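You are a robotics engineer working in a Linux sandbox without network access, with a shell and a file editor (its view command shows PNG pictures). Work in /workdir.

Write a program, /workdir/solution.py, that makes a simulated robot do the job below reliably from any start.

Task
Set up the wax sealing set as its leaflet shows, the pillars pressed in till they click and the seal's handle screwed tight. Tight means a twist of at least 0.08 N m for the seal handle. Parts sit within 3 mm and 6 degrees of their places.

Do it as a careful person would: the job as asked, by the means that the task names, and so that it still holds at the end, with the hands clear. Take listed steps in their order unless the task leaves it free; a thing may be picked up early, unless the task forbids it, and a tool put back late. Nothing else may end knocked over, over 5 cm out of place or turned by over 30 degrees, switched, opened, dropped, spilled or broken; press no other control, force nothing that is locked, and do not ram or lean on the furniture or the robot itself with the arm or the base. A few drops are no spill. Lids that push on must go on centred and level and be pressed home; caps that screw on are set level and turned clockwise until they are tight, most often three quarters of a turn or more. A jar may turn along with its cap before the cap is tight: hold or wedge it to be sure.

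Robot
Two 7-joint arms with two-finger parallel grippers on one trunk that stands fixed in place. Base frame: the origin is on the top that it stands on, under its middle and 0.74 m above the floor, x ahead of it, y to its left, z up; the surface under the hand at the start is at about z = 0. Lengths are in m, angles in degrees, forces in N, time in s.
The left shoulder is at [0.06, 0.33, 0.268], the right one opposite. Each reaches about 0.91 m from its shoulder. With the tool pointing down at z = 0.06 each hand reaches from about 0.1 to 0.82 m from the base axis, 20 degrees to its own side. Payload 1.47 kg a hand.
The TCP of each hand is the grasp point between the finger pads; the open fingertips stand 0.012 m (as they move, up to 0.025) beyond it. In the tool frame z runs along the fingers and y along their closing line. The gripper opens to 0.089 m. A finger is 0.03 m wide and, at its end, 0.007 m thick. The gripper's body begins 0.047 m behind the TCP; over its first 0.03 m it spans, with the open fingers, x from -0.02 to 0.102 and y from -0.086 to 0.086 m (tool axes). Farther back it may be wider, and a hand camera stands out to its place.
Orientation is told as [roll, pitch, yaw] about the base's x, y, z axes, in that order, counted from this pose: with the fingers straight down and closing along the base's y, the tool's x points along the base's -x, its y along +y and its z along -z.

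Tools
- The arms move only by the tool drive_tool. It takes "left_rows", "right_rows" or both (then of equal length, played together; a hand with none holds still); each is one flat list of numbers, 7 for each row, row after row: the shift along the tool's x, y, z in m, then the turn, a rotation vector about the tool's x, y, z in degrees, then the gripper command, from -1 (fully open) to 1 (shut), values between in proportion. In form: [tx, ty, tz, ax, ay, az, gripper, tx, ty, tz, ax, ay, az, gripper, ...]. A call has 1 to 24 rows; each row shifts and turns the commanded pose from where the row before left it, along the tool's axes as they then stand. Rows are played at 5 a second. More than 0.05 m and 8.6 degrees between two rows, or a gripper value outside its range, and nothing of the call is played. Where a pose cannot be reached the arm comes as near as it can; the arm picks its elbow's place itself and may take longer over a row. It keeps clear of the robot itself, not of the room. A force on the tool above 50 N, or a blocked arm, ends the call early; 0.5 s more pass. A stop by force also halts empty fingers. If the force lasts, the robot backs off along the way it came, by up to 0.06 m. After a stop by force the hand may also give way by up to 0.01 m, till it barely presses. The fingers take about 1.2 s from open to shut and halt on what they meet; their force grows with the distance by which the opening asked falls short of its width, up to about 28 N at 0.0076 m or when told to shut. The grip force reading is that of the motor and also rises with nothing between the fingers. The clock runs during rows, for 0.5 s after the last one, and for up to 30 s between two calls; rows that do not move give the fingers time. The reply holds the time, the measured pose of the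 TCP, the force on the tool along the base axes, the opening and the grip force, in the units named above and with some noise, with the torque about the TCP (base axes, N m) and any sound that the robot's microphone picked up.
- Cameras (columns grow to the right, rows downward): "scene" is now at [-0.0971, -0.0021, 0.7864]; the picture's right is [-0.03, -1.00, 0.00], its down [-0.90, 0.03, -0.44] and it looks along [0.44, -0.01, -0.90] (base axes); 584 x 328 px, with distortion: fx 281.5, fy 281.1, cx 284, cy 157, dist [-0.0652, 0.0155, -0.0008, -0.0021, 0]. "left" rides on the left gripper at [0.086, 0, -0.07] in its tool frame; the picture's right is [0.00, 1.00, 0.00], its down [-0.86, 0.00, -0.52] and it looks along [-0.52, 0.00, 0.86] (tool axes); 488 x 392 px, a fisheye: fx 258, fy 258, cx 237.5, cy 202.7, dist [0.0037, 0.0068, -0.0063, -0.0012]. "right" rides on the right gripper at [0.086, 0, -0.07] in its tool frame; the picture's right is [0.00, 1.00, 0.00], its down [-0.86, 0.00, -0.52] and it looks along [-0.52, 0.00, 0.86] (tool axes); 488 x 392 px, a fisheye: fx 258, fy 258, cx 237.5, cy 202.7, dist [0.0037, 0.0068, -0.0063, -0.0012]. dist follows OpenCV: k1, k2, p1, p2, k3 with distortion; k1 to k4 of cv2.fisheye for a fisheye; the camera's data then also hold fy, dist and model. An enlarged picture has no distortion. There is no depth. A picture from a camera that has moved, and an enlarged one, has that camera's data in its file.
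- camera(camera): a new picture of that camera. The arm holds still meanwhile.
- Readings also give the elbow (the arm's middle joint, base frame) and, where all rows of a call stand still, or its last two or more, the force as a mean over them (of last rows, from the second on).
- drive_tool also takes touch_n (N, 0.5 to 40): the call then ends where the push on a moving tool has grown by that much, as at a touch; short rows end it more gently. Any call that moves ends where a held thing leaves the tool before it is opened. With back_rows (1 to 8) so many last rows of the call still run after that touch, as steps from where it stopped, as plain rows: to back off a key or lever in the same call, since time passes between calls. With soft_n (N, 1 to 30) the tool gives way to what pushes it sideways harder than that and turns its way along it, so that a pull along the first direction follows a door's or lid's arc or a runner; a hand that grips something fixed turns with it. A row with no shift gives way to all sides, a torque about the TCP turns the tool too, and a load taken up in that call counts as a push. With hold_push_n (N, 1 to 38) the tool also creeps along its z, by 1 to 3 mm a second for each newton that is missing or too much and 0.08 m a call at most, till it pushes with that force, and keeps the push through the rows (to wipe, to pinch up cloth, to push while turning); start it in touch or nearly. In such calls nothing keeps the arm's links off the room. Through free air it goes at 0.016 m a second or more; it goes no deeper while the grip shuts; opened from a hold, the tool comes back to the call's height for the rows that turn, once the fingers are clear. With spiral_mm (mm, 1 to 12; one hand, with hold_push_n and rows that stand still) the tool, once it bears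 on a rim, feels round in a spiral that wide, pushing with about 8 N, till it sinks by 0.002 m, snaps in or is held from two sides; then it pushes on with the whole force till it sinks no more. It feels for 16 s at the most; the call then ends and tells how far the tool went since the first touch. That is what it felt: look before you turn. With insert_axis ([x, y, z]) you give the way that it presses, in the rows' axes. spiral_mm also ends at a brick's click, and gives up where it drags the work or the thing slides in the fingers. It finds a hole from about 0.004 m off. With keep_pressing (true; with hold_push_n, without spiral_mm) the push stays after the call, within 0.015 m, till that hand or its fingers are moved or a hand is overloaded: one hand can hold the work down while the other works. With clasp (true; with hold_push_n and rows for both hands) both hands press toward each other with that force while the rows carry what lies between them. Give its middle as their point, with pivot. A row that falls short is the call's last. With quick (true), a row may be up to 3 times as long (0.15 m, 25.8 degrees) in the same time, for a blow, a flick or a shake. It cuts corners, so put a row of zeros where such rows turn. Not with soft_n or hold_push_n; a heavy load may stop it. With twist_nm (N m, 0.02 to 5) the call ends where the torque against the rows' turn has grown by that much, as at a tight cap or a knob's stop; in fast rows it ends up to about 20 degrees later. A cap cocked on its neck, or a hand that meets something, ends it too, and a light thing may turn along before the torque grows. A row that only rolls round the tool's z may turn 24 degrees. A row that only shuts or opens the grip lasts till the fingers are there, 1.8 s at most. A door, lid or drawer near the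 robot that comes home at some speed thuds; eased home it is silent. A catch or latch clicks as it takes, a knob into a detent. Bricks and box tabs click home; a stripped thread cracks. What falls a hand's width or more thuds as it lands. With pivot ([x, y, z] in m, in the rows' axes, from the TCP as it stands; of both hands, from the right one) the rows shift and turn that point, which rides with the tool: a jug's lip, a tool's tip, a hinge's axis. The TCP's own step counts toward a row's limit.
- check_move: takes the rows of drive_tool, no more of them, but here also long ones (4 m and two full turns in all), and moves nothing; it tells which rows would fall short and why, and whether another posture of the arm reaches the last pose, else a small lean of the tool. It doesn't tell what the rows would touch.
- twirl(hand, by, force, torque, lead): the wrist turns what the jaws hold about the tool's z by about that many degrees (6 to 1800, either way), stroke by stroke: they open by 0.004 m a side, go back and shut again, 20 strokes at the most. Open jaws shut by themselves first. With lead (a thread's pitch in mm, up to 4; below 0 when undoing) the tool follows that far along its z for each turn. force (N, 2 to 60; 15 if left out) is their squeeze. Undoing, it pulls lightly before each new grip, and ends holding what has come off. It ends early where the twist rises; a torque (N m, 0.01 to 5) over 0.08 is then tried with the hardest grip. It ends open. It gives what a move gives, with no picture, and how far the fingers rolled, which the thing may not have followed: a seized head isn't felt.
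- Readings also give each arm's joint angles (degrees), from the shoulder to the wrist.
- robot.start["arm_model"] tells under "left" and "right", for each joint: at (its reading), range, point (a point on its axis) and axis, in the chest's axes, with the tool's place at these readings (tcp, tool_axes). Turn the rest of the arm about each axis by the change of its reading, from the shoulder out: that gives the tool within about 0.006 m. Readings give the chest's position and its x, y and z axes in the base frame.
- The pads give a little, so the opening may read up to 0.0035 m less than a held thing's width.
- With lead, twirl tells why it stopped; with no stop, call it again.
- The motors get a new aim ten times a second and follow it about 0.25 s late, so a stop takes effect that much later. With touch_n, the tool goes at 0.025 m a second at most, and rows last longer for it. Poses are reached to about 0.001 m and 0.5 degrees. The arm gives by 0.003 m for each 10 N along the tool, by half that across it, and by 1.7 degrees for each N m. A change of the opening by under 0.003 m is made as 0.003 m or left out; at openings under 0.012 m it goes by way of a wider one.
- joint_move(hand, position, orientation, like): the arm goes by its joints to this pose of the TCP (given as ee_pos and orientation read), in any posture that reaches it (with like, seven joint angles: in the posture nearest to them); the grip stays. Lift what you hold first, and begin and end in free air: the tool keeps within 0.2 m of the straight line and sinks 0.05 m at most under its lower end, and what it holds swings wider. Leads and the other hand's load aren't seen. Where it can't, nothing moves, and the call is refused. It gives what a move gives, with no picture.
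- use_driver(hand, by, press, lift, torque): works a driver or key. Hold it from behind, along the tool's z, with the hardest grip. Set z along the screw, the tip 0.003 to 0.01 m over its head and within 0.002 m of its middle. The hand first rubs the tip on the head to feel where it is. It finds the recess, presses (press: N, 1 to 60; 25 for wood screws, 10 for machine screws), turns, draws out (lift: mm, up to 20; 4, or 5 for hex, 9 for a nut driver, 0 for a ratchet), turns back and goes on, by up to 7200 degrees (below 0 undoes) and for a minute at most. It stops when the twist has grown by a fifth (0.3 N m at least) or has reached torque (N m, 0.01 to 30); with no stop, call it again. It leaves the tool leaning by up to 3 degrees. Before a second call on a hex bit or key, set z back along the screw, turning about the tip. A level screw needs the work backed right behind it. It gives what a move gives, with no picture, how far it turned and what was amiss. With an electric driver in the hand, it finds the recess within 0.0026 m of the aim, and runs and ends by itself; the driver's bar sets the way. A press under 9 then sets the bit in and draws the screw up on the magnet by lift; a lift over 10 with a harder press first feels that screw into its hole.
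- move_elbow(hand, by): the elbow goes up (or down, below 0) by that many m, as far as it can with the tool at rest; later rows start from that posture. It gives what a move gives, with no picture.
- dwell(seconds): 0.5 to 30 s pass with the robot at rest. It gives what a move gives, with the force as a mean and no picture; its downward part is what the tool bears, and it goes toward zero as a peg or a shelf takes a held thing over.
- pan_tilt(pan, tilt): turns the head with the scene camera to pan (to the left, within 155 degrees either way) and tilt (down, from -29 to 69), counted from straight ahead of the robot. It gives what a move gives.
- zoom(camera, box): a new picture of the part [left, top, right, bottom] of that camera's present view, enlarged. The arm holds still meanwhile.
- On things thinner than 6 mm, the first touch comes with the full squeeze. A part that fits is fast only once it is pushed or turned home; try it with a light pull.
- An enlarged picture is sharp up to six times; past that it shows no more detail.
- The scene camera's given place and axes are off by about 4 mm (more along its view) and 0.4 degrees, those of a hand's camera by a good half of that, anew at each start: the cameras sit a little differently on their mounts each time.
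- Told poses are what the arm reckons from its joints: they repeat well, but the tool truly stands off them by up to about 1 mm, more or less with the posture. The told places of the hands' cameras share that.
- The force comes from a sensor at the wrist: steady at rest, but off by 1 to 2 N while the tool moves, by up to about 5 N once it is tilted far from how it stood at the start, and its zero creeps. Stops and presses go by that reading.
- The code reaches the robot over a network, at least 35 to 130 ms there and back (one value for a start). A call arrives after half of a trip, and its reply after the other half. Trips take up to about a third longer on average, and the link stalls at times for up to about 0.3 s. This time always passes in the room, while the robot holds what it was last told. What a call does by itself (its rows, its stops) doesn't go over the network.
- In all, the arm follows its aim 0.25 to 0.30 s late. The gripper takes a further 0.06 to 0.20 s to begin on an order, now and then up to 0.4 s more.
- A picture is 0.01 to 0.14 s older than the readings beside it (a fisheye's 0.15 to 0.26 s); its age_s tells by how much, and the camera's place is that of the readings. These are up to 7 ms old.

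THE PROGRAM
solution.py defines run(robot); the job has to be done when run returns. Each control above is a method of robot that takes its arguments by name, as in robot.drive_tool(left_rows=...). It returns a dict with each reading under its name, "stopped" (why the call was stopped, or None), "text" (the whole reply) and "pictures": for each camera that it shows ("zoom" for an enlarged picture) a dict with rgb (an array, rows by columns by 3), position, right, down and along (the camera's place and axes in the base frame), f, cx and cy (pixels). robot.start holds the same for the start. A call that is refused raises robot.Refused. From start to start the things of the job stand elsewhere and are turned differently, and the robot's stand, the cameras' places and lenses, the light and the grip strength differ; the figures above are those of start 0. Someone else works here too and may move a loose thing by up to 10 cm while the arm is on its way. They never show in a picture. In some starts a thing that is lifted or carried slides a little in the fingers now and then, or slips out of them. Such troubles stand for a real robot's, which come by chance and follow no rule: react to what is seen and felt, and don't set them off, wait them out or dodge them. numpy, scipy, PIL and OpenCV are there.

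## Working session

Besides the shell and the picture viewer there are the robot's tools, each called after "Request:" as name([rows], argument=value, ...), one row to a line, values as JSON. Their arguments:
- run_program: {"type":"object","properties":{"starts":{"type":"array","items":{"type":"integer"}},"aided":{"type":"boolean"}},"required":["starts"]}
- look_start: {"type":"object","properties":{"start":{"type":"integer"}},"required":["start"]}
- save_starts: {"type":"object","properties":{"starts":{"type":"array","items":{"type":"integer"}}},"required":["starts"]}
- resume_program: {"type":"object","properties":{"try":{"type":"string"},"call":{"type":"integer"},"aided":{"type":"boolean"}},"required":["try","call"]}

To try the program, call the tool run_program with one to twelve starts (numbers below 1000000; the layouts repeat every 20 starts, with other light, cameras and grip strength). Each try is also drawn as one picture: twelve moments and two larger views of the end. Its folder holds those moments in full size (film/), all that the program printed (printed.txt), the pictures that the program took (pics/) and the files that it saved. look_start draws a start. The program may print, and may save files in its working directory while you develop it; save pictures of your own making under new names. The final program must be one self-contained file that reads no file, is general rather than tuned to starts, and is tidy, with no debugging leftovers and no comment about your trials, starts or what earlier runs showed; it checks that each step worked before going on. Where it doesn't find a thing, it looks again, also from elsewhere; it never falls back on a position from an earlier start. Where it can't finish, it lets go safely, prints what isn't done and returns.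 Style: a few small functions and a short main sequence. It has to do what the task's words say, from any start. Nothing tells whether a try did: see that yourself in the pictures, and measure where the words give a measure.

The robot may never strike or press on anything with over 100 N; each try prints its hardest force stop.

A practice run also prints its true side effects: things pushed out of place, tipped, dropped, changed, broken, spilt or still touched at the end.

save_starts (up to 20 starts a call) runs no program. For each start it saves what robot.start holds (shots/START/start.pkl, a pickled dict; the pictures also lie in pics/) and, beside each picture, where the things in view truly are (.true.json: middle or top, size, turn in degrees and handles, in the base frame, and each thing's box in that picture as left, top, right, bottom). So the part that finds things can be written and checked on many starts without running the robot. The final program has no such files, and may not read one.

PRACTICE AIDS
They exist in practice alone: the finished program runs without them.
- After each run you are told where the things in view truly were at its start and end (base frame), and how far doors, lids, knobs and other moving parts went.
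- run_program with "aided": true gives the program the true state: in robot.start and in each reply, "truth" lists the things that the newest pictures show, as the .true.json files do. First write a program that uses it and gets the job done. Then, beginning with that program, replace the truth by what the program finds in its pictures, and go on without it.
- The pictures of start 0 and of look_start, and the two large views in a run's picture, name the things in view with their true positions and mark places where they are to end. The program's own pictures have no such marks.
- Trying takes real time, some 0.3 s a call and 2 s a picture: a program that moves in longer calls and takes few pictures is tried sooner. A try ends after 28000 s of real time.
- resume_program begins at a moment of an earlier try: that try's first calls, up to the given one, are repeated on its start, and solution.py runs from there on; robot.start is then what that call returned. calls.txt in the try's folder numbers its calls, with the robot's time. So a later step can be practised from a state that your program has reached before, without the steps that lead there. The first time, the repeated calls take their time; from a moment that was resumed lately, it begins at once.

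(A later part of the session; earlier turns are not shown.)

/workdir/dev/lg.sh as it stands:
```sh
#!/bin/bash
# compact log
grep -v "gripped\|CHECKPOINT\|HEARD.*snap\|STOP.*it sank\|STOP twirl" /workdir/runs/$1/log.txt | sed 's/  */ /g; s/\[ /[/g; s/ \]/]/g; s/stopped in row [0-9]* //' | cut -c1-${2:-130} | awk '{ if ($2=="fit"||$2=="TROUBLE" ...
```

```bash
cd /workdir; dev/lg.sh 025_start3 110; dev/lg.sh 025_start9 110 | head -30
```

```text
 | board 0.57
[60] bearings {'table': (0, 0, 0, 0), 'trunk': (0, 0, 0, 0), 'board': (244, -25, 0, -90), 'holders': (244, -25
[65] fit tea light [273.5 299.2 5.5] 14.6 0.8 | == tea light seat [-287.6 -8. -17.5] [-22.8 0.3 177.4] False | plan left True [-5. 1.3 32.] [1. 7.5 -15.] 0.038 0.018 [271.6 11.5 23.] | last look [-1.2 0.3 -0.3] 0.06 1.0
[68] TROUBLE putting in the tea light the tea light is no longer where it was
[75] fit tea light [251.3 304.7 7.6] 58.4 0.09 | level 0.7 0.88 0.87
[86] fit tea light [315.9 345.9 0.9] 0.0 0.87 | == tea light seat [-335.7 32.8 -22.1] [0. 0. -49.7] False | plan left True [-0. -0. 31.2] [-0. -0. -135.] 0.038 0.018 [271.6 11.5 23.] | last look [0.1 -0. -0.] 0.89 1.0 | hold [-0.3 -0.5 -0.] 0.6 slid [0.2 0.3 -0.8] [1.9 -1.9 0.] 0.56 | base [-0.1 0.2 -0.] 0.92 1.0 | touch [-0.2 -0.9 0.7] [0. 0.3 0.1] | level 0.2 0.98 0.97
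[110] fit tea light [271.1 10.7 23.9] 0.0 0.97 | == tea light seat [0.8 -0.6 0.9] [0. -0. 53.] True | level 0.1 0.65 0.65
[128] fit pillar 1 [303.8 155.5 14.9] 0.0 0.65 | == pillar 1 seat [-112.9 46.6 -7.1] [0. -0. 9.8] False | plan right True [-0. -0. 59.] [-0. -0. -105.] 0.012 0.018 [253.7 44.1 22.] | last look [0.1 0.2 -0.] 0.82 1.0 | hold [-0. -1.2 -0.] 0.66 slid [0.2 -0.7 0.9] [-1.2 0.3 0.] 0.72 | base [0.6 -0.4 0.] 0.81 1.0 | touch [-0.4 -0.1 -0.1] [-0.2 -1.9 4.8] | level 0.2 0.76 0.74
[159] fit pillar 1 [253.7 43.9 21.4] 0.0 0.74 | == pillar 1 seat [-0.3 0.2 -0.6] [0. -0. -170.2] True | pressed 6 [0.4 0.9 12.3] [-0.2 0.2 1.2] True | level 0.1 0.78 0.77
[177] fit pillar 2 [303.7 200.3 14.7] 0.0 0.77 | == pillar 2 seat [-158.4 6.9 -7.3] [0. 0. -102.1] False | plan right True [0. 0. 59.] [0. 0. 45.] 0.012 0.018 [291.5 42.3 22.] | last look [0.1 0.1 -0.] 0.8 1.0 | hold [-0.4 -0.1 -0.] 0.6 slid [0.2 0.7 0.1] [0.8 -0.8 -0.] 0.7 | base [-0.1 -0.1 0.] 0.85 1.0 | touch [-0.3 -0.7 5.4] [0.5 -0.9 0.6] | spiral [4.8 3.2 -0.9] (right hand): it sank and bears again, or is held fro | level 0.2 0.67 0.66
[203] fit pillar 2 [291.2 43.1 21.7] 0.0 0.66 | == pillar 2 seat [-0.7 -0.2 -0.3] [0. 0. -144.2] True | pressed 10 [1.7 -1.3 22.] [-0.2 -0.1 1.4] True | level 0.2 0.71 0.71
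[225] fit pillar 3 [303.8 245.5 14.8] 0.0 0.71 | == pillar 3 seat [-267.4 43.5 -7.2] [0. -0. 81.4] False | plan left True [0. 0. 59.] [-0. -0. -165.] 0.012 0.018 [251.2 -20.3 22.] | last look [0.4 0.3 -0.] 0.85 1.0 | hold [-0.8 -0.4 0.] 0.67 slid [-0.6 -0.4 0.4] [-0.3 1.3 -0.] 0.74 | base [-0.5 0.1 0.] 0.94 1.0 | touch [0.1 0. -0.3] [0. 0.2 0.6] | level 0.2 0.72 0.7
[258] fit pillar 3 [251.5 -20.4 21.4] 0.0 0.7 | == pillar 3 seat [0.4 0.3 -0.6] [-0. -0. 120.9] True | pressed 6 [-0.1 1. 13.8] [-0.1 -0.6 1.1] True | level 0.3 0.69 0.68
[277] fit pillar 4 [303.8 110.6 14.5] 0.0 0.68 | == pillar 4 seat [-132. 10.7 -7.5] [0. 0. -52.1] False | plan left True [0. -0. 59.] [0. 0. -30.] 0.012 0.018 [289.2 -21. 22.] | last look [0.1 0.2 -0.] 0.86 1.0 | hold [1. -0.2 0.] 0.66 slid [0.7 -0. 0.6] [-0.6 -1. -0.] 0.74 | base [0.3 -0. 0.] 0.94 1.0 | touch [-0.2 0.2 4.6] [-0.4 0.1 -0.3] | spiral [0.1 0. -0.6] (left hand): it sank and bears again, or is held from | level 0.1 0.79 0.78
[302] fit pillar 4 [289.7 -21.4 21.5] 0.0 0.78 | == pillar 4 seat [-0. 0.5 -0.5] [0. 0. -15.7] True | pressed 10 [-2. 0.6 23.1] [-0.2 0.4 1.5] True | level 0.3 0.76 0.76
[327] fit stove plate [203.4 209.3 15.6] 0.0 0.76 | == stove plate seat [-196.1 -73.5 -60.8] [0. 0. -178.6] False | plan right True [-0. 0. 15.7] [0. 0. 180.] 0.056 0.018 [271.1 11.2 76.4] | last look [-0.4 -0.2 0.] 0.73 1.0 | hold [-0.3 0.2 0.] 0.57 slid [0. 0.3 0.4] [-0. 0.1 -0.] 0.7 | base [-0.2 0.4 0.] 0.36 0.44 | touch [0.3 0. 5.8] [0.1 -1.7 0.4] | spiral [-0.7 0.1 -0.4] (right hand): it sank and bears again, or is held fro | level 0.6 0.71 0.69
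[353] fit stove plate [271.1 11.2 76.4] 0.0 0.69 | == stove plate seat [0.1 -0.5 -0.] [0. 0. -179.7] True | level 3.9 0.77 0.55
[362] fit spoon [323.4 -258.1 9.1] 3.9 0.77 | == spoon seat [-267.7 -60.3 -65.1] [0.7 3.9 -15.8] False | plan right False [-1.2 0. 25.9] [-11.8 0. 179.6] 0.037 0.018 [173.7 0.4 8.6] | last look [-0.2 -0.1 -0.] 0.8 1.0 | hold [0.9 0.3 0.1] 0.57 slid [-0.1 0.3 -1.] [0. 1.4 -0.] 0.56 | touch [0.4 -0.1 0.4] [0. -0.9 0.4] | level 4.4 0.79 0.58
[387] fit spoon [173.2 0.3 8.7] 4.4 0.79 | == spoon seat [-14.2 97.9 -65.5] [-1.6 4.2 31.3] False | plan right True [70.3 -3.8 34.7] [10. -7.5 -0.7] 0.012 0.018 [271.6 11.4 74.2] | last look [0. 0.2 0.] 0.81 1.0 | hold [-0.8 0.6 -0.] 0.79 slid [0.1 0.6 -1.6] [-0. -0.8 0.] 0.58 | base [-0.3 0.1 -0.] 0.81 1.0 | touch [0.3 -0.8 1.6] [0. -0.9 0.2] | level 2.7 0.87 0.88
[410] fit spoon [271.5 11.6 73.4] 0.0 0.88 | == spoon seat [0.5 0. -0.8] [-0. 0. -0.5] True | level 1.4 0.66 0.66
[423] fit die [132. -134.8 8.] 0.0 0.66 | == die seat [58.2 -134.9 -16.] [0. 0. -50.9] False | plan left False [0.1 -0. 30.2] [-23.5 0. 178.5] 0.024 0.018 [153.8 5.1 8.] | last look [-0.1 0.5 -0.] 0.7 1.0 | hold [0.5 -0.1 -0.] 0.76 slid [-0.2 -0.1 -0.9] [0. 0.7 0.] 0.77 | touch [-0.7 -0.1 -0.] [0.2 0.1 0.2] | level 1.2 0.66 0.65
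[447] fit die [154.4 5.6 7.7] 0.0 0.65 | == die seat [-82.9 -116.8 -16.4] [0. -0. 61.7] False | plan left True [-0.1 0. 31.7] [0. 7.5 0.] 0.024 0.018 [268.6 -80.9 24.] | last look [0.1 0.1 -0.] 0.81 1.0 | hold [-0.3 -0.2 0.] 0.81 slid [0.2 -0.2 -0.5] [0. -0.8 -0.] 0.85 | base [-0.1 -0.3 -0.] 0.56 0.62 | touch [0. -0.1 2.1] [-0.2 0.1 -0.9] | level 1.3 0.85 0.85
[471] fit die [268.6 -80.9 23.9] 0.0 0.85 | == die seat [0.2 0.2 -0.1] [0. 0. -179.8] True
[477] fit handle [185.7 -131.5 14.5] 82.0 0.71 | == handle seat [53.2 -81.2 -27.6] [-27.6 78.7 32.3] False | plan left False [-18.7 0. 56.7] [-68.9 0. 166.3] 0.0245 0.018 [334.7 -279.4 8.] | last look [-0.1 0.8 -0.9] 0.79 1.0 | hold [1.1 -0.1 0.] 0.89 slid [-1.4 -0.2 1.1] [-0. 2.5 0.] 0.92 | touch [0.2 0.5 -1.6] [-0.4 0.3 1.5] | level 0.1 0.74 0.74
[506] fit handle [334.8 -278. 8.2] 0.0 0.74 | == handle seat [195.2 72.3 -33.8] [0. -0. -90.9] False | plan right True [0. 0. 65.] [-0. -0. -90.] 0.0245 0.018 [268.4 -80.7 42.] | last look [-0.1 -0.2 -0.] 0.71 1.0 | hold [-0.2 -2. 0.] 0.44 slid [-0.2 -1.3 2.1] [-2.2 0. 0.] 0.41 | base [-0.2 0.3 0.] 0.83 1.0 | touch [-0.3 1.4 2.5] [2.1 -1.7 0.7] | spiral [-0.4 1.8 0.1] None | twirl None 900.0 7 [0.2662 -0.0801 0.1065] [0.5 -1. 0.1] | twirl the twist at the wrist rose to the torque asked for 543.0 6 [0.2667 -0.0787 0.1078] [0.5 -1. -0.1] | twirl the twist at the wrist rose to the torque asked for 2.0 2 [0.2669 -0.0784 0.108] [0.5 -1. -0.1] | level 0.2 0.69 0.69
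[536] fit handle [269. -80.3 38.7] 0.0 0.69 | == handle seat [-0.2 0.4 -3.3] [0. 0. 14.2] True | level 7.0 0.82 0.63
[547] fit spoon [269.8 11.7 71.8] 7.0 0.82 | level 0.4 0.77 0.76
[554] fit slate foot [270.4 -22.5 7.2] 0.0 0.76 | == spoon seat [0.2 1.7 -1.7] [7. -0.8 -0.4] False | level 0.3 0.69 0.69
[558] fit stove plate [270.9 11. 76.3] 0.0 0.69 | == stove plate seat [0.5 -0.5 0.7] [-0. 0. -179.7] True | level 0.2 0.83 0.83
[562] fit spoon [271.5 11.4 73.7] 0.0 0.83 | == spoon seat [-0.1 -0.1 0.3] [-0. -0. -0.4] True
 | board 0.48
[42] bearings {'table': (0, 0, 0, 0), 'trunk': (0, 0, 0, 0), 'board': (245, -128, 0, -90), 'holders': (245, -1
[49] fit tea light [109.5 -172.1 4.6] 14.8 0.67 | == tea light seat [-64.9 161.5 -18.4] [-15. 9.4 116.1] False | plan left False [-5.3 0. 29.6] [-57.9 0. 170.4] 0.038 0.018 [229.9 -8.4 7.8] | last look [-0.4 0.2 -0.1] 0.88 1.0 | hold [0.6 -0.3 -0.] 0.79 slid [-0.2 -0.3 -3.7] [-0. 1.5 0.] 0.84 | touch [0.7 -0.5 0.6] [-0.3 -0.1 0.6] | level 0.6 0.85 0.84
[78] fit tea light [229.6 -8.2 8.8] 0.0 0.84 | == tea light seat [133.4 116.8 -14.3] [-0. 0. -140.4] False | plan left True [0. 0. 31.2] [0. 0. 75.] 0.038 0.018 [283.4 -177. 23.] | last look [-0.2 -0.3 -0.] 0.74 1.0 | hold [-0.1 0.6 -0.] 0.66 slid [-0.1 0.1 0.5] [0.1 -0. -0.] 0.59 | base [-0.3 -0.4 -0.] 0.85 1.0 | touch [0.5 0.4 0.7] [-0.4 0.3 0.6] | level 1.1 0.94 0.92
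[104] fit tea light [282.7 -177.6 23.5] 0.0 0.92 | == tea light seat [-0.5 1. 0.5] [0. -0. 89.8] True | level 0.1 0.76 0.75
[108] fit pillar 1 [303.7 55.8 13.9] 0.0 0.75 | == pillar 1 seat [254.1 93.1 -8.1] [0. 0. 29.1] False | plan right True [0. 0. 59.] [0. 0. 90.] 0.012 0.01 [288.5 -214.4 22.] | last look [0.3 -0.3 -0.] 0.82 1.0 | hold [-0.4 1.3 -0.] 0.71 slid [-0.5 0.6 0.8] [1.1 -0. 0.] 0.74 | base [0.4 -0.3 -0.] 0.88 1.0 | touch [0.3 0.3 3.8] [-0.4 -0.3 0.6] | spiral [0. 0.9 -1.2] (right hand): it sank and bears again, or is held fro | level 0.0 0.74 0.74
[144] fit pillar 1 [288.7 -214.2 21.7] 0.0 0.74 | == pillar 1 seat [-0.1 -0. -0.3] [0. 0. 39.9] True | pressed 9 [-5.3 1.1 27.6] [0.1 0.6 1.9] True | level 0.2 0.77 0.76
[167] fit pillar 2 [303.6 10.8 14.4] 0.0 0.76 | == pillar 2 seat [212.2 38.1 -7.6] [0. 0. 77.2] False | plan left True [0. 0. 59.] [0. 0. 30.] 0.012 0.018 [253.9 -198.9 22.] | last look [-0.5 -0.3 -0.] 0.77 1.0 | hold [1. 1. 0.] 0.66 slid [0.5 0.7 1.1] [0.7 -1.2 -0.] 0.72 | base [-0.8 0.1 -0.] 0.79 1.0 | touch [0.3 0.3 4.7] [0.1 0.4 -0.9] | spiral [0.5 -0.1 -0.4] (left hand): it sank and bears again, or is held from | level 0.4 0.71 0.7
[197] fit pillar 2 [253.8 -199.5 21.3] 0.0 0.7 | == pillar 2 seat [0.4 0.1 -0.7] [0. 0. 59.6] True | pressed 8 [-0.6 2.2 14.8] [0.1 0.2 1.4] True | level 0.2 0.8 0.8
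[217] fit pillar 3 [303.8 145.4 14.2] 0.0 0.8 | == pillar 3 seat [273. 128.2 -7.9] [-0. 0. -18.8] False | plan right True [-0. 0. 59.] [0. 0. 135.] 0.012 0.018 [313.9 -156. 22.] | last look [0.4 0.7 0.] 0.82 1.0 | hold [-1.6 0.6 0.] 0.74 slid [-1. -0. 1.3] [0.9 0.9 -0.] 0.77 | base [0.5 0.4 -0.] 0.9 1.0 | touch [0.1 0.1 5.3] [-0.5 -0.1 0.1] | spiral [0.4 -0.4 -0.7] None | level 0.4 0.71 0.69
[252] fit pillar 3 [314.1 -155.6 21.6] 0.0 0.69 | == pillar 3 seat [0.1 -0.5 -0.4] [-0. -0. -174.1] True | pressed 8 [-0.6 -1.2 20.2] [-0. -0.7 1.4] True | level 0.8 0.59 0.57
[276] fit pillar 4 [303.9 101.3 14.6] 0.0 0.57 | == pillar 4 seat [231.5 73.5 -7.5] [0. -0. 99.9] False | plan left True [0. 0. 59.] [0. 0. 15.] 0.012 0.018 [278.8 -140.3 22.] | last look [-0.6 0.3 -0.] 0.79 1.0 | hold [0.8 0.7 0.] 0.64 slid [0.5 0.6 0.6] [0.3 -1.2 -0.] 0.71 | base [-0.5 -0.3 0.] 0.84 1.0 | touch [-0. -0. -0.2] [0.2 0.2 0.1] | level 0.2 0.73 0.72
[305] fit pillar 4 [279. -140.8 21.] 0.0 0.72 | == pillar 4 seat [0.2 -0. -1.] [0. 0. 93.] True | pressed 13 [-0.3 1.5 27.6] [-0.2 0.8 1.4] True | level 0.4 0.8 0.8
[335] fit stove plate [203.7 110.2 16.1] 0.0 0.8 | == stove plate seat [232.9 187.4 -60.3] [0. 0. -157.] False | plan right True [-0. 0. 15.7] [0. 0. 0.] 0.056 0.018 [283.7 -177.9 76.4] | last look [0. 0.2 -0.] 0.86 1.0 | hold [-0.3 -0.1 0.] 0.82 slid [-0. -0.1 -0.3] [-0. -0. -0.] 0.83 | base [0.7 -0.1 0.] 0.82 0.97 | touch [-0.8 -0. -0.1] [0.3 -0.2 0.8] | level 0.7 0.75 0.74
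[361] fit stove plate [283.7 -176.7 76.2] 0.0 0.74 | == stove plate seat [0.3 0.4 -0.2] [-0. 0. -179.8] True
[369] fit spoon [368.3 -279.4 6.1] 43.6 0.72 | == spoon seat [60. 118.2 -68.1] [-43.8 -2.8 21.2] False | plan right True [55.3 -8.1 35.2] [19.9 -14.8 -2.6] 0.012 0.006 [283.9 -177.2 74.2] | last look [-0.4 0.2 0.1] 0.72 1.0 | hold [-0.1 -0.5 -0.] 0.66 slid [0. -0.3 -0.4] [0. 0.1 0.] 0.69 | base [-0. 0. -0.] 0.75 1.0 | touch [0. 0.7 0.1] [0. -0.2 0.2] | level 1.0 0.81 0.58
[400] fit spoon [284.8 -178.2 72.5] 0.0 0.58 | == spoon seat [0.6 1.3 -1.7] [-0. -0. 0.2] True | level 2.7 0.65 0.64
[405] fit die [202. -317.8 7.7] 0.0 0.64 | == die seat [-253.6 19.1 -16.3] [0. 0. 31.9] False | plan left False [0. 0.1 30.2] [11.8 -11.8 89.4] 0.024 0.018 [229.9 6.6 7.8] | last look [-0.7 1.2 -0.] 0.73 1.0 | hold [-0.1 0.6 -0.] 0.76 slid [-0.2 -0.1 0.4] [-0.5 -0. 0.] 0.78 | touch [-0.4 0.2 -0.1] [0.1 0.9 -0.1] | level 2.8 0.6 0.56
[433] fit die [231. 5.8 7.7] 0.0 0.56 | == die seat [54.8 121.4 -16.4] [-0. 0. -156.1] False | plan right True [0. 0. 31.5] [-0. -0. -90.] 0.024 0.018 [320.6 -92.8 24.] | last look [-0.4 -0.1 -0.] 0.75 1.0 | hold [0.1 0.3 -0.] 0.8 slid [0.1 -0.3 -0.5] [-1.3 -0. -0.] 0.82 | base [-0.1 0.3 -0.] 0.85 1.0 | touch [-0.2 -0. 3.1] [-0.7 -0.7 0.7] | spiral [-0.1 -0.7 -0.5] (right hand): it sank and bears again, or is held fro | level 1.2 0.85 0.83
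[463] fit die [320.1 -93.4 23.5] 0.0 0.83 | == die seat [-0.7 0. -0.5] [-0. 0. 0.5] True
[471] fit handle [258.9 -452.8 7.5] 82.8 0.7 | == handle seat [-354.5 -87.7 -34.4] [-108.8 18. 123.3] False | plan right False [-21.3 5.7 54.1] [-6.9 -52.2 -13.9] 0.0245 0.01 [229.9 6.6 7.8] | last look [0.1 0.2 0.7] 0.72 1.0 | hold [-0.4 0.3 0.] 0.29 slid [0.5 0.3 -1.5] [-0.2 -0.7 -0.] 0.73 | touch [-0.1 -0.1 -0.4] [0.6 -0.6 1.2] | level 0.0 0.77 0.76
[501] fit handle [229.2 6.8 8.3] 0.0 0.76 | == handle seat [54.8 123.4 -33.7] [0. 0. 143.9] False | plan right True [0. 0. 65.] [0. 0. 60.] 0.0245 0.018 [320.4 -92.8 42.] | last look [-0.2 0.2 -0.] 0.76 1.0 | hold [-0.3 -0.3 -0.] 0.28 slid [-0.1 0.1 -0.7] [0.1 -0. 0.] 0.29 | base [0.1 0.2 -0.] 0.83 1.0 | touch [-0.1 -0.6 0.5] [0.1 -0.5 1.] | twirl None 900.0 7 [0.321 -0.0926 0.1073] [0.1 -0.4 0.6] | twirl the twist at the wrist rose to the torque asked for 529.0 6 [0.3208 -0.0924 0.1061] [0.3 -0.5 0.5] | twirl the twist at the wrist rose to the torque asked for 7.0 2 [0.3213 -0.0927 0.106] [0.4 -0.3 0.3] | level 0.3 0.72 0.7
[526] fit handle [319.8 -92.6 38.7] 0.0 0.7 | == handle seat [-0.2 0.4 -3.3] [0. 0. 101.9] True | level 0.2 0.8 0.79
[540] fit spoon [284.6 -178.3 72.7] 0.0 0.79 | == spoon seat [0.7 1.6 -1.5] [-0. -0. 0.5] True
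```

Request:
run_program(starts=[4,5,6,7,8,10,11,13,14,15,16,17])

```text
start 4: the program ran to its end; ended at 1008 s after 501 calls; force stops 0; side effects: none; picture: runs/026_start4/film.png
truly, at the start (base frame, m): slate foot middle [0.288, 0.031, 0.018], turned -77.0 degrees; tea light middle [0.398, 0.253, 0.016], turned -165.0 degrees; stove plate middle [0.254, 0.26, 0.02], turned -90.0 degrees; melting spoon middle [0.392, -0.172, 0.015], turned 95.0 degrees; seal die middle [0.219, -0.227, 0.02], turned 114.0 degrees; brass pillar middle [0.354, 0.296, 0.046], turned -90.0 degrees; brass pillar middle [0.354, 0.251, 0.046], turned -90.0 degrees; brass pillar middle [0.354, 0.206, 0.046], turned -90.0 degrees; brass pillar middle [0.354, 0.161, 0.046], turned -90.0 degrees; seal handle middle [0.166, -0.06, 0.015], turned -120.0 degrees; sealing leaflet middle [0.539, -0.058, 0.133], turned -93.0 degrees; painting cloth middle [0.311, 0.507, 0.02], its own corners [[0.293, 0.504, 0.001], [0.252, 0.426, 0.007], [0.356, 0.477, 0.001], [0.405, 0.613, 0.018]], 29% lying open; sealing project board middle [0.294, 0.026, 0.012], turned -90.0 degrees; label feeder middle [0.325, 0.732, 0.038], turned -90.0 degrees; address label middle [0.287, 0.732, 0.075], turned -90.0 degrees
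truly, at the end (base frame, m): slate foot middle [0.288, 0.031, 0.018], turned -77.0 degrees; tea light middle [0.28, 0.064, 0.031], turned 169.0 degrees; stove plate middle [0.28, 0.065, 0.08], turned 103.0 degrees; melting spoon middle [0.271, 0.104, 0.083], turned 103.0 degrees; seal die middle [0.301, -0.025, 0.036], turned -165.0 degrees; brass pillar middle [0.269, 0.029, 0.052], turned -91.0 degrees; brass pillar middle [0.306, 0.037, 0.052], turned -167.0 degrees; brass pillar middle [0.254, 0.091, 0.052], turned -84.0 degrees; brass pillar middle [0.291, 0.1, 0.052], turned -9.0 degrees; seal handle middle [0.301, -0.025, 0.071], turned 63.0 degrees; painting cloth middle [0.311, 0.507, 0.02], its own corners [[0.293, 0.504, 0.001], [0.252, 0.426, 0.007], [0.356, 0.477, 0.001], [0.405, 0.613, 0.018]], 29% lying open
The set stands as its leaflet shows.

start 5: the program ran to its end; ended at 987 s after 463 calls; force stops 0; side effects: none; picture: runs/026_start5/film.png
truly, at the start (base frame, m): slate foot middle [0.288, 0.094, 0.018], turned -9.0 degrees; tea light middle [0.234, 0.197, 0.016], turned -85.0 degrees; stove plate middle [0.254, 0.31, 0.02], turned -90.0 degrees; melting spoon middle [0.374, -0.134, 0.015], turned 170.0 degrees; seal die middle [0.204, -0.096, 0.02], turned -9.0 degrees; brass pillar middle [0.354, 0.346, 0.046], turned -90.0 degrees; brass pillar middle [0.354, 0.301, 0.046], turned -90.0 degrees; brass pillar middle [0.354, 0.256, 0.046], turned -90.0 degrees; brass pillar middle [0.354, 0.211, 0.046], turned -90.0 degrees; seal handle middle [0.18, -0.041, 0.019], turned -89.0 degrees; sealing leaflet middle [0.548, 0.063, 0.133], turned -90.0 degrees; painting cloth middle [0.311, 0.557, 0.02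], its own corners [[0.293, 0.554, 0.001], [0.252, 0.476, 0.007], [0.356, 0.527, 0.001], [0.406, 0.663, 0.018]], 29% lying open; sealing project board middle [0.294, 0.076, 0.012], turned -90.0 degrees; address label middle [0.287, 0.782, 0.075], turned -90.0 degrees; label feeder middle [0.325, 0.782, 0.038], turned -90.0 degrees
truly, at the end (base frame, m): slate foot middle [0.288, 0.094, 0.018], turned -9.0 degrees; tea light middle [0.255, 0.099, 0.031], turned -176.0 degrees; stove plate middle [0.255, 0.099, 0.08], turned 171.0 degrees; melting spoon middle [0.229, 0.068, 0.083], turned -130.0 degrees; seal die middle [0.346, 0.085, 0.036], turned 81.0 degrees; brass pillar middle [0.289, 0.113, 0.052], turned -92.0 degrees; brass pillar middle [0.283, 0.075, 0.052], turned -175.0 degrees; brass pillar middle [0.22, 0.085, 0.052], turned 5.0 degrees; brass pillar middle [0.226, 0.123, 0.052], turned -74.0 degrees; seal handle middle [0.346, 0.085, 0.071], turned -93.0 degrees; painting cloth middle [0.311, 0.557, 0.02], its own corners [[0.293, 0.554, 0.001], [0.252, 0.476, 0.007], [0.356, 0.527, 0.001], [0.406, 0.663, 0.018]], 29% lying open
The set stands as its leaflet shows.

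start 6: the program ran to its end; ended at 984 s after 468 calls; force stops 0; side effects: none; picture: runs/026_start6/film.png
truly, at the start (base frame, m): slate foot middle [0.272, -0.008, 0.018], turned 90.0 degrees; tea light middle [0.244, 0.158, 0.016], turned -90.0 degrees; stove plate middle [0.243, 0.252, 0.02], turned -90.0 degrees; melting spoon middle [0.352, -0.182, 0.026], turned -161.0 degrees; seal die middle [0.33, -0.287, 0.02], turned 57.0 degrees; brass pillar middle [0.343, 0.289, 0.046], turned -90.0 degrees; brass pillar middle [0.343, 0.244, 0.046], turned -90.0 degrees; brass pillar middle [0.343, 0.199, 0.046], turned -90.0 degrees; brass pillar middle [0.344, 0.154, 0.046], turned -90.0 degrees; seal handle middle [0.2, -0.207, 0.019], turned 177.0 degrees; sealing leaflet middle [0.548, -0.042, 0.133], turned -94.0 degrees; sealing project board middle [0.284, 0.018, 0.012], turned -90.0 degrees; painting cloth middle [0.311, 0.507, 0.02], its own corners [[0.293, 0.504, 0.001], [0.252, 0.426, 0.007], [0.356, 0.477, 0.001], [0.406, 0.613, 0.018]], 29% lying open
truly, at the end (base frame, m): slate foot middle [0.272, -0.01, 0.018], turned 90.0 degrees; tea light middle [0.273, -0.044, 0.031], turned -171.0 degrees; stove plate middle [0.273, -0.045, 0.08], turned -90.0 degrees; melting spoon middle [0.274, -0.085, 0.083], turned -89.0 degrees; seal die middle [0.273, 0.048, 0.036], turned 1.0 degrees; brass pillar middle [0.253, -0.012, 0.052], turned -75.0 degrees; brass pillar middle [0.291, -0.012, 0.052], turned -93.0 degrees; brass pillar middle [0.253, -0.076, 0.052], turned -97.0 degrees; brass pillar middle [0.291, -0.076, 0.052], turned 96.0 degrees; seal handle middle [0.273, 0.048, 0.071], turned -115.0 degrees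; painting cloth middle [0.311, 0.507, 0.02], its own corners [[0.293, 0.504, 0.001], [0.252, 0.426, 0.007], [0.356, 0.477, 0.001], [0.406, 0.613, 0.018]], 29% lying open
The set stands as its leaflet shows.

start 7: the program ran to its end; ended at 1095 s after 510 calls; force stops 0; side effects: none; picture: runs/026_start7/film.png
truly, at the start (base frame, m): slate foot middle [0.359, -0.031, 0.018], turned 76.0 degrees; tea light middle [0.35, 0.285, 0.014], turned -93.0 degrees; stove plate middle [0.25, 0.201, 0.02], turned -89.0 degrees; melting spoon middle [0.359, -0.231, 0.023], turned -89.0 degrees; seal die middle [0.205, -0.322, 0.02], turned -153.0 degrees; brass pillar middle [0.349, 0.239, 0.046], turned -89.0 degrees; brass pillar middle [0.35, 0.194, 0.046], turned -89.0 degrees; brass pillar middle [0.351, 0.149, 0.046], turned -89.0 degrees; brass pillar middle [0.352, 0.104, 0.046], turned -89.0 degrees; seal handle middle [0.317, -0.345, 0.017], turned -47.0 degrees; sealing leaflet middle [0.537, 0.021, 0.133], turned -91.0 degrees; sealing project board middle [0.295, -0.032, 0.012], turned -89.0 degrees; painting cloth middle [0.311, 0.457, 0.02], its own corners [[0.293, 0.454, 0.001], [0.252, 0.376, 0.007], [0.356, 0.427, 0.001], [0.405, 0.563, 0.018]], 29% lying open
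truly, at the end (base frame, m): slate foot middle [0.356, -0.033, 0.018], turned 77.0 degrees; tea light middle [0.35, -0.067, 0.031], turned -3.0 degrees; stove plate middle [0.349, -0.067, 0.08], turned -102.0 degrees; melting spoon middle [0.341, -0.106, 0.083], turned -102.0 degrees; seal die middle [0.369, 0.023, 0.036], turned 168.0 degrees; brass pillar middle [0.374, -0.039, 0.052], turned -75.0 degrees; brass pillar middle [0.323, -0.094, 0.052], turned -168.0 degrees; brass pillar middle [0.36, -0.102, 0.052], turned -76.0 degrees; brass pillar middle [0.337, -0.031, 0.052], turned -4.0 degrees; seal handle middle [0.369, 0.023, 0.071], turned -83.0 degrees; painting cloth middle [0.311, 0.457, 0.02], its own corners [[0.293, 0.454, 0.001], [0.252, 0.376, 0.007], [0.356, 0.427, 0.001], [0.405, 0.563, 0.018]], 29% lying open
putting in the spoon: the right hand fell short of [ 0.335 -0.133  0.127]; trying again
putting in the die: the left hand fell short of [ 0.266 -0.319  0.286]; trying again
The set stands as its leaflet shows.

start 8: the program ran to its end; ended at 636 s after 329 calls; force stops 0; side effects: none; picture: runs/026_start8/film.png
truly, at the start (base frame, m): slate foot middle [0.324, -0.024, 0.018], turned -90.0 degrees; tea light middle [0.312, 0.298, 0.013], turned -151.0 degrees; stove plate middle [0.304, 0.21, 0.02], turned -90.0 degrees; melting spoon middle [0.404, -0.224, 0.023], turned -90.0 degrees; seal die middle [0.211, -0.11, 0.016], turned -119.0 degrees; brass pillar middle [0.404, 0.246, 0.046], turned -90.0 degrees; brass pillar middle [0.404, 0.201, 0.046], turned -90.0 degrees; brass pillar middle [0.404, 0.156, 0.046], turned -90.0 degrees; brass pillar middle [0.404, 0.111, 0.046], turned -90.0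 degrees; seal handle middle [0.289, -0.412, 0.011], turned -124.0 degrees; address label middle [0.337, 0.682, 0.075], turned -90.0 degrees; label feeder middle [0.375, 0.682, 0.038], turned -90.0 degrees; sealing leaflet middle [0.591, -0.049, 0.133], turned -90.0 degrees; teal tape gun middle [0.308, 0.821, 0.029], turned 2.0 degrees; sealing project board middle [0.344, -0.024, 0.012], turned -90.0 degrees; painting cloth middle [0.361, 0.457, 0.02], its own corners [[0.343, 0.454, 0.001], [0.302, 0.376, 0.007], [0.406, 0.427, 0.001], [0.456, 0.563, 0.018]], 29% lying open
truly, at the end (base frame, m): slate foot middle [0.324, -0.024, 0.018], turned -90.0 degrees; tea light middle [0.324, 0.01, 0.031], turned 124.0 degrees; stove plate middle [0.304, 0.21, 0.02], turned -90.0 degrees; melting spoon middle [0.404, -0.224, 0.023], turned -90.0 degrees; seal die middle [0.21, -0.11, 0.016], turned -119.0 degrees; brass pillar middle [0.32, -0.023, 0.034], turned -86.0 degrees; brass pillar middle [0.343, 0.042, 0.052], turned -76.0 degrees; brass pillar middle [0.305, 0.042, 0.052], turned -93.0 degrees; brass pillar middle [0.404, 0.111, 0.046], turned -90.0 degrees; seal handle middle [0.289, -0.412, 0.011], turned -124.0 degrees; painting cloth middle [0.361, 0.457, 0.02], its own corners [[0.343, 0.454, 0.001], [0.301, 0.378, 0.002], [0.406, 0.427, 0.001], [0.456, 0.563, 0.018]], 29% lying open
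putting in the pillar 3: the left hand was stopped: stopped in row 5 (left hand): the held thing left the tool; the commanded pose is now the measured one; trying again
putting in the pillar 3: the fingers missed the pillar 3; trying again
putting in the pillar 3: the pillar 3 can't be gripped where it lies; trying again
putting in the pillar 3: the pillar 3 can't be gripped where it lies; trying again
putting in the pillar 3: the pillar 3 can't be gripped where it lies; trying again
putting in the pillar 3: the pillar 3 can't be gripped where it lies; trying again
Gave up, as putting in the pillar 3 did not work out. Not done: pillar 3, pillar 4, stove plate, spoon, die, handle

start 10: the program ran to its end; ended at 899 s after 423 calls; force stops 0; side effects: none; picture: runs/026_start10/film.png
truly, at the start (base frame, m): slate foot middle [0.326, -0.04, 0.018], turned -88.0 degrees; tea light middle [0.404, 0.286, 0.013], turned -140.0 degrees; stove plate middle [0.3, 0.193, 0.02], turned -88.0 degrees; melting spoon middle [0.453, 0.015, 0.015], turned 81.0 degrees; seal die middle [0.254, -0.187, 0.02], turned -113.0 degrees; brass pillar middle [0.399, 0.232, 0.046], turned -88.0 degrees; brass pillar middle [0.4, 0.187, 0.046], turned -88.0 degrees; brass pillar middle [0.401, 0.142, 0.046], turned -88.0 degrees; brass pillar middle [0.402, 0.097, 0.046], turned -88.0 degrees; seal handle middle [0.304, -0.214, 0.019], turned -147.0 degrees; sealing leaflet middle [0.609, 0.023, 0.133], turned -87.0 degrees; sealing project board middle [0.346, -0.039, 0.012], turned -88.0 degrees; painting cloth middle [0.361, 0.457, 0.02], its own corners [[0.343, 0.454, 0.001], [0.302, 0.376, 0.007], [0.406, 0.427, 0.001], [0.455, 0.563, 0.018]],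 29% lying open
truly, at the end (base frame, m): slate foot middle [0.323, -0.039, 0.018], turned -88.0 degrees; tea light middle [0.321, -0.005, 0.031], turned 134.0 degrees; stove plate middle [0.322, -0.006, 0.08], turned -88.0 degrees; melting spoon middle [0.323, 0.033, 0.083], turned 90.0 degrees; seal die middle [0.324, -0.097, 0.036], turned 4.0 degrees; brass pillar middle [0.34, 0.027, 0.052], turned -90.0 degrees; brass pillar middle [0.302, 0.026, 0.052], turned -83.0 degrees; brass pillar middle [0.304, -0.038, 0.052], turned 83.0 degrees; brass pillar middle [0.342, -0.037, 0.052], turned 98.0 degrees; seal handle middle [0.324, -0.097, 0.071], turned 75.0 degrees; painting cloth middle [0.361, 0.457, 0.02], its own corners [[0.343, 0.454, 0.001], [0.302, 0.376, 0.007], [0.406, 0.427, 0.001], [0.455, 0.563, 0.018]], 29% lying open
The set stands as its leaflet shows.

start 11: the program ran to its end; ended at 1276 s after 627 calls; force stops 0; side effects: none; picture: runs/026_start11/film.png
truly, at the start (base frame, m): slate foot middle [0.255, -0.12, 0.018], turned 143.0 degrees; tea light middle [0.211, 0.049, 0.016], turned -91.0 degrees; stove plate middle [0.212, 0.143, 0.02], turned -91.0 degrees; melting spoon middle [0.306, -0.292, 0.023], turned -91.0 degrees; seal die middle [0.194, -0.389, 0.02], turned -158.0 degrees; brass pillar middle [0.313, 0.177, 0.046], turned -91.0 degrees; brass pillar middle [0.312, 0.132, 0.046], turned -91.0 degrees; brass pillar middle [0.312, 0.087, 0.046], turned -91.0 degrees; brass pillar middle [0.311, 0.042, 0.046], turned -91.0 degrees; seal handle middle [0.196, -0.297, 0.019], turned 134.0 degrees; sealing leaflet middle [0.505, -0.11, 0.133], turned -91.0 degrees; sealing project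 board middle [0.249, -0.092, 0.012], turned -91.0 degrees
truly, at the end (base frame, m): slate foot middle [0.255, -0.12, 0.018], turned 143.0 degrees; tea light middle [0.282, -0.141, 0.031], turned 164.0 degrees; stove plate middle [0.281, -0.141, 0.08], turned -37.0 degrees; melting spoon middle [0.314, -0.165, 0.083], turned -37.0 degrees; seal die middle [0.236, 0.029, 0.02], turned 180.0 degrees; brass pillar middle [0.268, -0.106, 0.052], turned -93.0 degrees; brass pillar middle [0.296, -0.175, 0.052], turned -102.0 degrees; brass pillar middle [0.245, -0.137, 0.052], turned 75.0 degrees; brass pillar middle [0.319, -0.145, 0.052], turned 74.0 degrees; seal handle middle [0.197, -0.295, 0.019], turned 82.0 degrees; painting cloth middle [0.261, 0.407, 0.02], its own corners [[0.243, 0.404, 0.001], [0.202, 0.326, 0.007], [0.306, 0.377, 0.001], [0.355, 0.513, 0.018]], 29% lying open; sealing leaflet middle [0.505, -0.11, 0.133], turned -91.0 degrees; address label middle [0.237, 0.632, 0.075], turned -90.0 degrees
putting in the stove plate: the right hand was stopped: stopped in row 8 (right hand): the held thing left the tool; the commanded pose is now the measured one; trying again
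putting in the spoon: the spoon has shifted in the fingers; trying again
putting in the die: the left hand fell short of [ 0.195 -0.389  0.139]; trying again
putting in the die: the left hand fell short of [ 0.194 -0.389  0.138]; trying again
putting in the die: the left hand fell short of [ 0.195 -0.389  0.139]; trying again
putting in the die: the left hand fell short of [ 0.195 -0.389  0.138]; trying again
putting in the die: no free way for the left hand to [ 0.205 -0.385  0.078]; trying again
putting in the die: the left hand fell short of [ 0.194 -0.39   0.289]; trying again
putting in the die: the left hand fell short of [ 0.195 -0.39   0.14 ]; trying again
putting in the die: the left hand fell short of [ 0.195 -0.39   0.274]; trying again
Gave up, as putting in the die did not work out. Not done: die, handle

start 13: the program ran to its end; ended at 642 s after 378 calls; force stops 0; side effects: none; picture: runs/026_start13/film.png
truly, at the start (base frame, m): slate foot middle [0.276, 0.06, 0.018], turned 172.0 degrees; tea light middle [0.2, -0.066, 0.016], turned -45.0 degrees; stove plate middle [0.204, 0.31, 0.02], turned -90.0 degrees; melting spoon middle [0.304, -0.124, 0.023], turned -90.0 degrees; seal die middle [0.175, -0.204, 0.02], turned 54.0 degrees; brass pillar middle [0.304, 0.346, 0.046], turned -90.0 degrees; brass pillar middle [0.304, 0.301, 0.046], turned -90.0 degrees; brass pillar middle [0.304, 0.256, 0.046], turned -90.0 degrees; brass pillar middle [0.304, 0.211, 0.046], turned -90.0 degrees; seal handle middle [0.148, 0.039, 0.019], turned -24.0 degrees; sealing leaflet middle [0.495, 0.096, 0.133], turned -93.0 degrees; painting cloth middle [0.261, 0.557, 0.02], its own corners [[0.243, 0.554, 0.001], [0.202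, 0.476, 0.007], [0.306, 0.527, 0.001], [0.355, 0.663, 0.018]], 29% lying open; sealing project board middle [0.244, 0.076, 0.012], turned -90.0 degrees
truly, at the end (base frame, m): slate foot middle [0.277, 0.061, 0.018], turned 173.0 degrees; tea light middle [0.31, 0.058, 0.031], turned 39.0 degrees; stove plate middle [0.204, 0.31, 0.02], turned -90.0 degrees; melting spoon middle [0.304, -0.124, 0.023], turned -90.0 degrees; seal die middle [0.175, -0.204, 0.02], turned 54.0 degrees; brass pillar middle [0.304, 0.346, 0.046], turned -90.0 degrees; brass pillar middle [0.304, 0.301, 0.046], turned -90.0 degrees; brass pillar middle [0.304, 0.256, 0.046], turned -90.0 degrees; brass pillar middle [0.345, 0.072, 0.052], turned -86.0 degrees; seal handle middle [0.147, 0.037, 0.019], turned -76.0 degrees; sealing leaflet middle [0.495, 0.096, 0.133], turned -93.0 degrees; painting cloth middle [0.261, 0.557, 0.02], its own corners [[0.243, 0.554, 0.001], [0.202, 0.476, 0.007], [0.306, 0.527, 0.001], [0.355, 0.663, 0.018]], 29% lying open
putting in the pillar 1: the left hand was stopped: stopped in row 4 (left hand): the held thing left the tool; the commanded pose is now the measured one; trying again
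putting in the pillar 1: pillar 1 did not click; trying again
putting in the pillar 1: pillar 1 did not click; trying again
putting in the pillar 1: pillar 1 did not click; trying again
putting in the pillar 1: pillar 1 did not click; trying again
putting in the pillar 1: pillar 1 did not click; trying again
putting in the pillar 1: pillar 1 did not click; trying again
putting in the pillar 1: pillar 1 did not click; trying again
Gave up, as putting in the pillar 1 did not work out. Not done: pillar 1, pillar 2, pillar 3, pillar 4, stove plate, spoon, die, handle

start 14: the program ran to its end; ended at 693 s after 388 calls; force stops 0; side effects: none; picture: runs/026_start14/film.png
truly, at the start (base frame, m): slate foot middle [0.274, -0.124, 0.018], turned -90.0 degrees; tea light middle [0.254, 0.016, 0.016], turned -90.0 degrees; stove plate middle [0.254, 0.11, 0.02], turned -90.0 degrees; melting spoon middle [0.377, -0.151, 0.015], turned 73.0 degrees; seal die middle [0.193, -0.165, 0.02], turned 55.0 degrees; brass pillar middle [0.354, 0.146, 0.046], turned -90.0 degrees; brass pillar middle [0.354, 0.101, 0.046], turned -90.0 degrees; brass pillar middle [0.354, 0.056, 0.046], turned -90.0 degrees; brass pillar middle [0.354, 0.011, 0.046], turned -90.0 degrees; seal handle middle [0.339, -0.377, 0.019], turned 40.0 degrees; sealing leaflet middle [0.534, -0.174, 0.133], turned -92.0 degrees; sealing project board middle [0.294, -0.124, 0.012], turned -90.0 degrees; painting cloth middle [0.311, 0.357, 0.02], its own corners [[0.293, 0.354, 0.001], [0.252, 0.276, 0.007], [0.356, 0.327, 0.001], [0.405, 0.463, 0.018]], 29% lying open
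truly, at the end (base frame, m): slate foot middle [0.274, -0.124, 0.018], turned -90.0 degrees; tea light middle [0.274, -0.09, 0.031], turned -114.0 degrees; stove plate middle [0.254, 0.11, 0.02], turned -90.0 degrees; melting spoon middle [0.377, -0.151, 0.015], turned 73.0 degrees; seal die middle [0.193, -0.165, 0.02], turned 55.0 degrees; brass pillar middle [0.293, -0.058, 0.052], turned 82.0 degrees; brass pillar middle [0.293, -0.122, 0.052], turned 84.0 degrees; brass pillar middle [0.255, -0.058, 0.052], turned 97.0 degrees; brass pillar middle [0.255, -0.122, 0.052], turned 94.0 degrees; seal handle middle [0.339, -0.377, 0.019], turned 40.0 degrees; painting cloth middle [0.311, 0.357, 0.02], its own corners [[0.293, 0.354, 0.001], [0.252, 0.276, 0.007], [0.356, 0.327, 0.001], [0.405, 0.463, 0.018]], 29% lying open; sealing leaflet middle [0.534, -0.174, 0.133], turned -92.0 degrees; address label middle [0.287, 0.582, 0.075], turned -90.0 degrees; label feeder middle [0.325, 0.582, 0.038], turned -90.0 degrees
putting in the stove plate: the stove plate can't be gripped where it lies; trying again
putting in the stove plate: the stove plate can't be gripped where it lies; trying again
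putting in the stove plate: the stove plate can't be gripped where it lies; trying again
putting in the stove plate: the stove plate can't be gripped where it lies; trying again
putting in the stove plate: the stove plate can't be gripped where it lies; trying again
putting in the stove plate: the stove plate can't be gripped where it lies; trying again
putting in the stove plate: the stove plate can't be gripped where it lies; trying again
putting in the stove plate: the stove plate can't be gripped where it lies; trying again
putting in the stove plate: the stove plate can't be gripped where it lies; trying again
Gave up, as putting in the stove plate did not work out. Not done: stove plate, spoon, die, handle

start 15: the program ran to its end; ended at 1177 s after 568 calls; force stops 0; side effects: none; picture: runs/026_start15/film.png
truly, at the start (base frame, m): slate foot middle [0.307, 0.032, 0.018], turned 101.0 degrees; tea light middle [0.177, 0.31, 0.016], turned -89.0 degrees; stove plate middle [0.254, 0.253, 0.02], turned -89.0 degrees; melting spoon middle [0.361, -0.111, 0.023], turned 15.0 degrees; seal die middle [0.284, -0.266, 0.02], turned 9.0 degrees; brass pillar middle [0.354, 0.291, 0.046], turned -89.0 degrees; brass pillar middle [0.355, 0.246, 0.046], turned -89.0 degrees; brass pillar middle [0.356, 0.201, 0.046], turned -89.0 degrees; brass pillar middle [0.357, 0.156, 0.046], turned -89.0 degrees; seal handle middle [0.38, -0.218, 0.019], turned 90.0 degrees; sealing leaflet middle [0.566, 0.01, 0.133], turned -89.0 degrees; painting cloth middle [0.311, 0.507, 0.02], its own corners [[0.293, 0.504, 0.001], [0.252, 0.426, 0.007], [0.356, 0.477, 0.001], [0.405, 0.613, 0.018]], 29% lying open; sealing project board middle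 [0.3, 0.02, 0.012], turned -89.0 degrees
truly, at the end (base frame, m): slate foot middle [0.307, 0.032, 0.018], turned 101.0 degrees; tea light middle [0.314, -0.001, 0.031], turned -122.0 degrees; stove plate middle [0.314, -0.001, 0.08], turned 101.0 degrees; melting spoon middle [0.321, -0.04, 0.083], turned -78.0 degrees; seal die middle [0.296, 0.089, 0.036], turned -167.0 degrees; brass pillar middle [0.301, -0.036, 0.052], turned -90.0 degrees; brass pillar middle [0.289, 0.027, 0.052], turned -98.0 degrees; brass pillar middle [0.326, 0.034, 0.052], turned -87.0 degrees; brass pillar middle [0.339, -0.029, 0.052], turned -86.0 degrees; seal handle middle [0.296, 0.089, 0.071], turned -108.0 degrees; painting cloth middle [0.311, 0.507, 0.02], its own corners [[0.293, 0.504, 0.001], [0.252, 0.426, 0.007], [0.356, 0.477, 0.001], [0.405, 0.613, 0.018]], 29% lying open
putting in the tea light: the right hand fell short of [0.189 0.298 0.286]; trying again
putting in the tea light: the right hand fell short of [0.186 0.296 0.077]; trying again
putting in the tea light: the right hand fell short of [0.179 0.31  0.26 ]; trying again
putting in the tea light: the fingers missed the tea light; trying again
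The set stands as its leaflet shows.

start 16: the program ran to its end; ended at 977 s after 482 calls; force stops 0; side effects: none; picture: runs/026_start16/film.png
truly, at the start (base frame, m): slate foot middle [0.263, 0.052, 0.018], turned -21.0 degrees; tea light middle [0.344, 0.375, 0.013], turned 124.0 degrees; stove plate middle [0.207, 0.287, 0.02], turned -90.0 degrees; melting spoon middle [0.304, -0.147, 0.023], turned -90.0 degrees; seal die middle [0.164, -0.247, 0.02], turned 152.0 degrees; brass pillar middle [0.307, 0.323, 0.046], turned -90.0 degrees; brass pillar middle [0.307, 0.278, 0.046], turned -90.0 degrees; brass pillar middle [0.306, 0.233, 0.046], turned -90.0 degrees; brass pillar middle [0.306, 0.188, 0.046], turned -90.0 degrees; seal handle middle [0.362, -0.197, 0.017], turned -22.0 degrees; sealing leaflet middle [0.508, 0.068, 0.133], turned -91.0 degrees; sealing project board middle [0.245, 0.053, 0.012], turned -90.0 degrees; painting cloth middle [0.261, 0.557, 0.02], its own corners [[0.243, 0.554, 0.001], [0.202, 0.476, 0.007], [0.306, 0.527, 0.001], [0.356, 0.663, 0.018]], 29% lying open; address label middle [0.237, 0.782, 0.075], turned -90.0 degrees
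truly, at the end (base frame, m): slate foot middle [0.263, 0.052, 0.018], turned -21.0 degrees; tea light middle [0.231, 0.064, 0.031], turned -155.0 degrees; stove plate middle [0.232, 0.063, 0.08], turned -21.0 degrees; melting spoon middle [0.195, 0.077, 0.083], turned 158.0 degrees; seal die middle [0.317, 0.031, 0.036], turned 159.0 degrees; brass pillar middle [0.195, 0.058, 0.052], turned -109.0 degrees; brass pillar middle [0.255, 0.035, 0.052], turned -175.0 degrees; brass pillar middle [0.268, 0.07, 0.052], turned -103.0 degrees; brass pillar middle [0.208, 0.093, 0.052], turned -94.0 degrees; seal handle middle [0.317, 0.031, 0.071], turned 87.0 degrees; painting cloth middle [0.261, 0.557, 0.02], its own corners [[0.243, 0.554, 0.001], [0.202, 0.476, 0.007], [0.306, 0.527, 0.001], [0.356, 0.663, 0.018]], 29% lying open
putting in the die: the die is no longer where it was; trying again
The set stands as its leaflet shows.

start 17: the program ran to its end; ended at 702 s after 385 calls; force stops 0; side effects: none; picture: runs/026_start17/film.png
truly, at the start (base frame, m): slate foot middle [0.324, -0.074, 0.018], turned -90.0 degrees; tea light middle [0.24, -0.142, 0.016], turned 31.0 degrees; stove plate middle [0.304, 0.16, 0.02], turned -90.0 degrees; melting spoon middle [0.436, -0.036, 0.015], turned -99.0 degrees; seal die middle [0.312, -0.372, 0.02], turned -37.0 degrees; brass pillar middle [0.404, 0.196, 0.046], turned -90.0 degrees; brass pillar middle [0.404, 0.151, 0.046], turned -90.0 degrees; brass pillar middle [0.404, 0.106, 0.046], turned -90.0 degrees; brass pillar middle [0.404, 0.061, 0.046], turned -90.0 degrees; seal handle middle [0.299, -0.195, 0.02], turned 64.0 degrees; sealing leaflet middle [0.592, 0.046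, 0.133], turned -92.0 degrees; sealing project board middle [0.344, -0.074, 0.012], turned -90.0 degrees; painting cloth middle [0.361, 0.407, 0.02], its own corners [[0.343, 0.404, 0.001], [0.302, 0.326, 0.007], [0.406, 0.377, 0.001], [0.455, 0.513, 0.018]], 29% lying open
truly, at the end (base frame, m): slate foot middle [0.324, -0.074, 0.018], turned -90.0 degrees; tea light middle [0.324, -0.04, 0.031], turned 153.0 degrees; stove plate middle [0.324, -0.039, 0.08], turned -90.0 degrees; melting spoon middle [0.325, 0.001, 0.083], turned 90.0 degrees; seal die middle [0.312, -0.372, 0.02], turned -37.0 degrees; brass pillar middle [0.305, -0.072, 0.052], turned -93.0 degrees; brass pillar middle [0.343, -0.008, 0.052], turned 81.0 degrees; brass pillar middle [0.343, -0.072, 0.052], turned -97.0 degrees; brass pillar middle [0.305, -0.008, 0.052], turned 94.0 degrees; seal handle middle [0.301, -0.195, 0.019], turned 12.0 degrees; painting cloth middle [0.361, 0.407, 0.02], its own corners [[0.343, 0.404, 0.001], [0.302, 0.326, 0.007], [0.406, 0.377, 0.001], [0.455, 0.513, 0.018]], 29% lying open; address label middle [0.337, 0.632, 0.075], turned -90.0 degrees; label feeder middle [0.375, 0.632, 0.038], turned -90.0 degrees
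putting in the die: the die can't be gripped where it lies; trying again
putting in the die: the die can't be gripped where it lies; trying again
putting in the die: the die can't be gripped where it lies; trying again
putting in the die: the die can't be gripped where it lies; trying again
putting in the die: the die can't be gripped where it lies; trying again
putting in the die: the die can't be gripped where it lies; trying again
putting in the die: the die can't be gripped where it lies; trying again
putting in the die: the die can't be gripped where it lies; trying again
putting in the die: the die can't be gripped where it lies; trying again
Gave up, as putting in the die did not work out. Not done: die, handle
```

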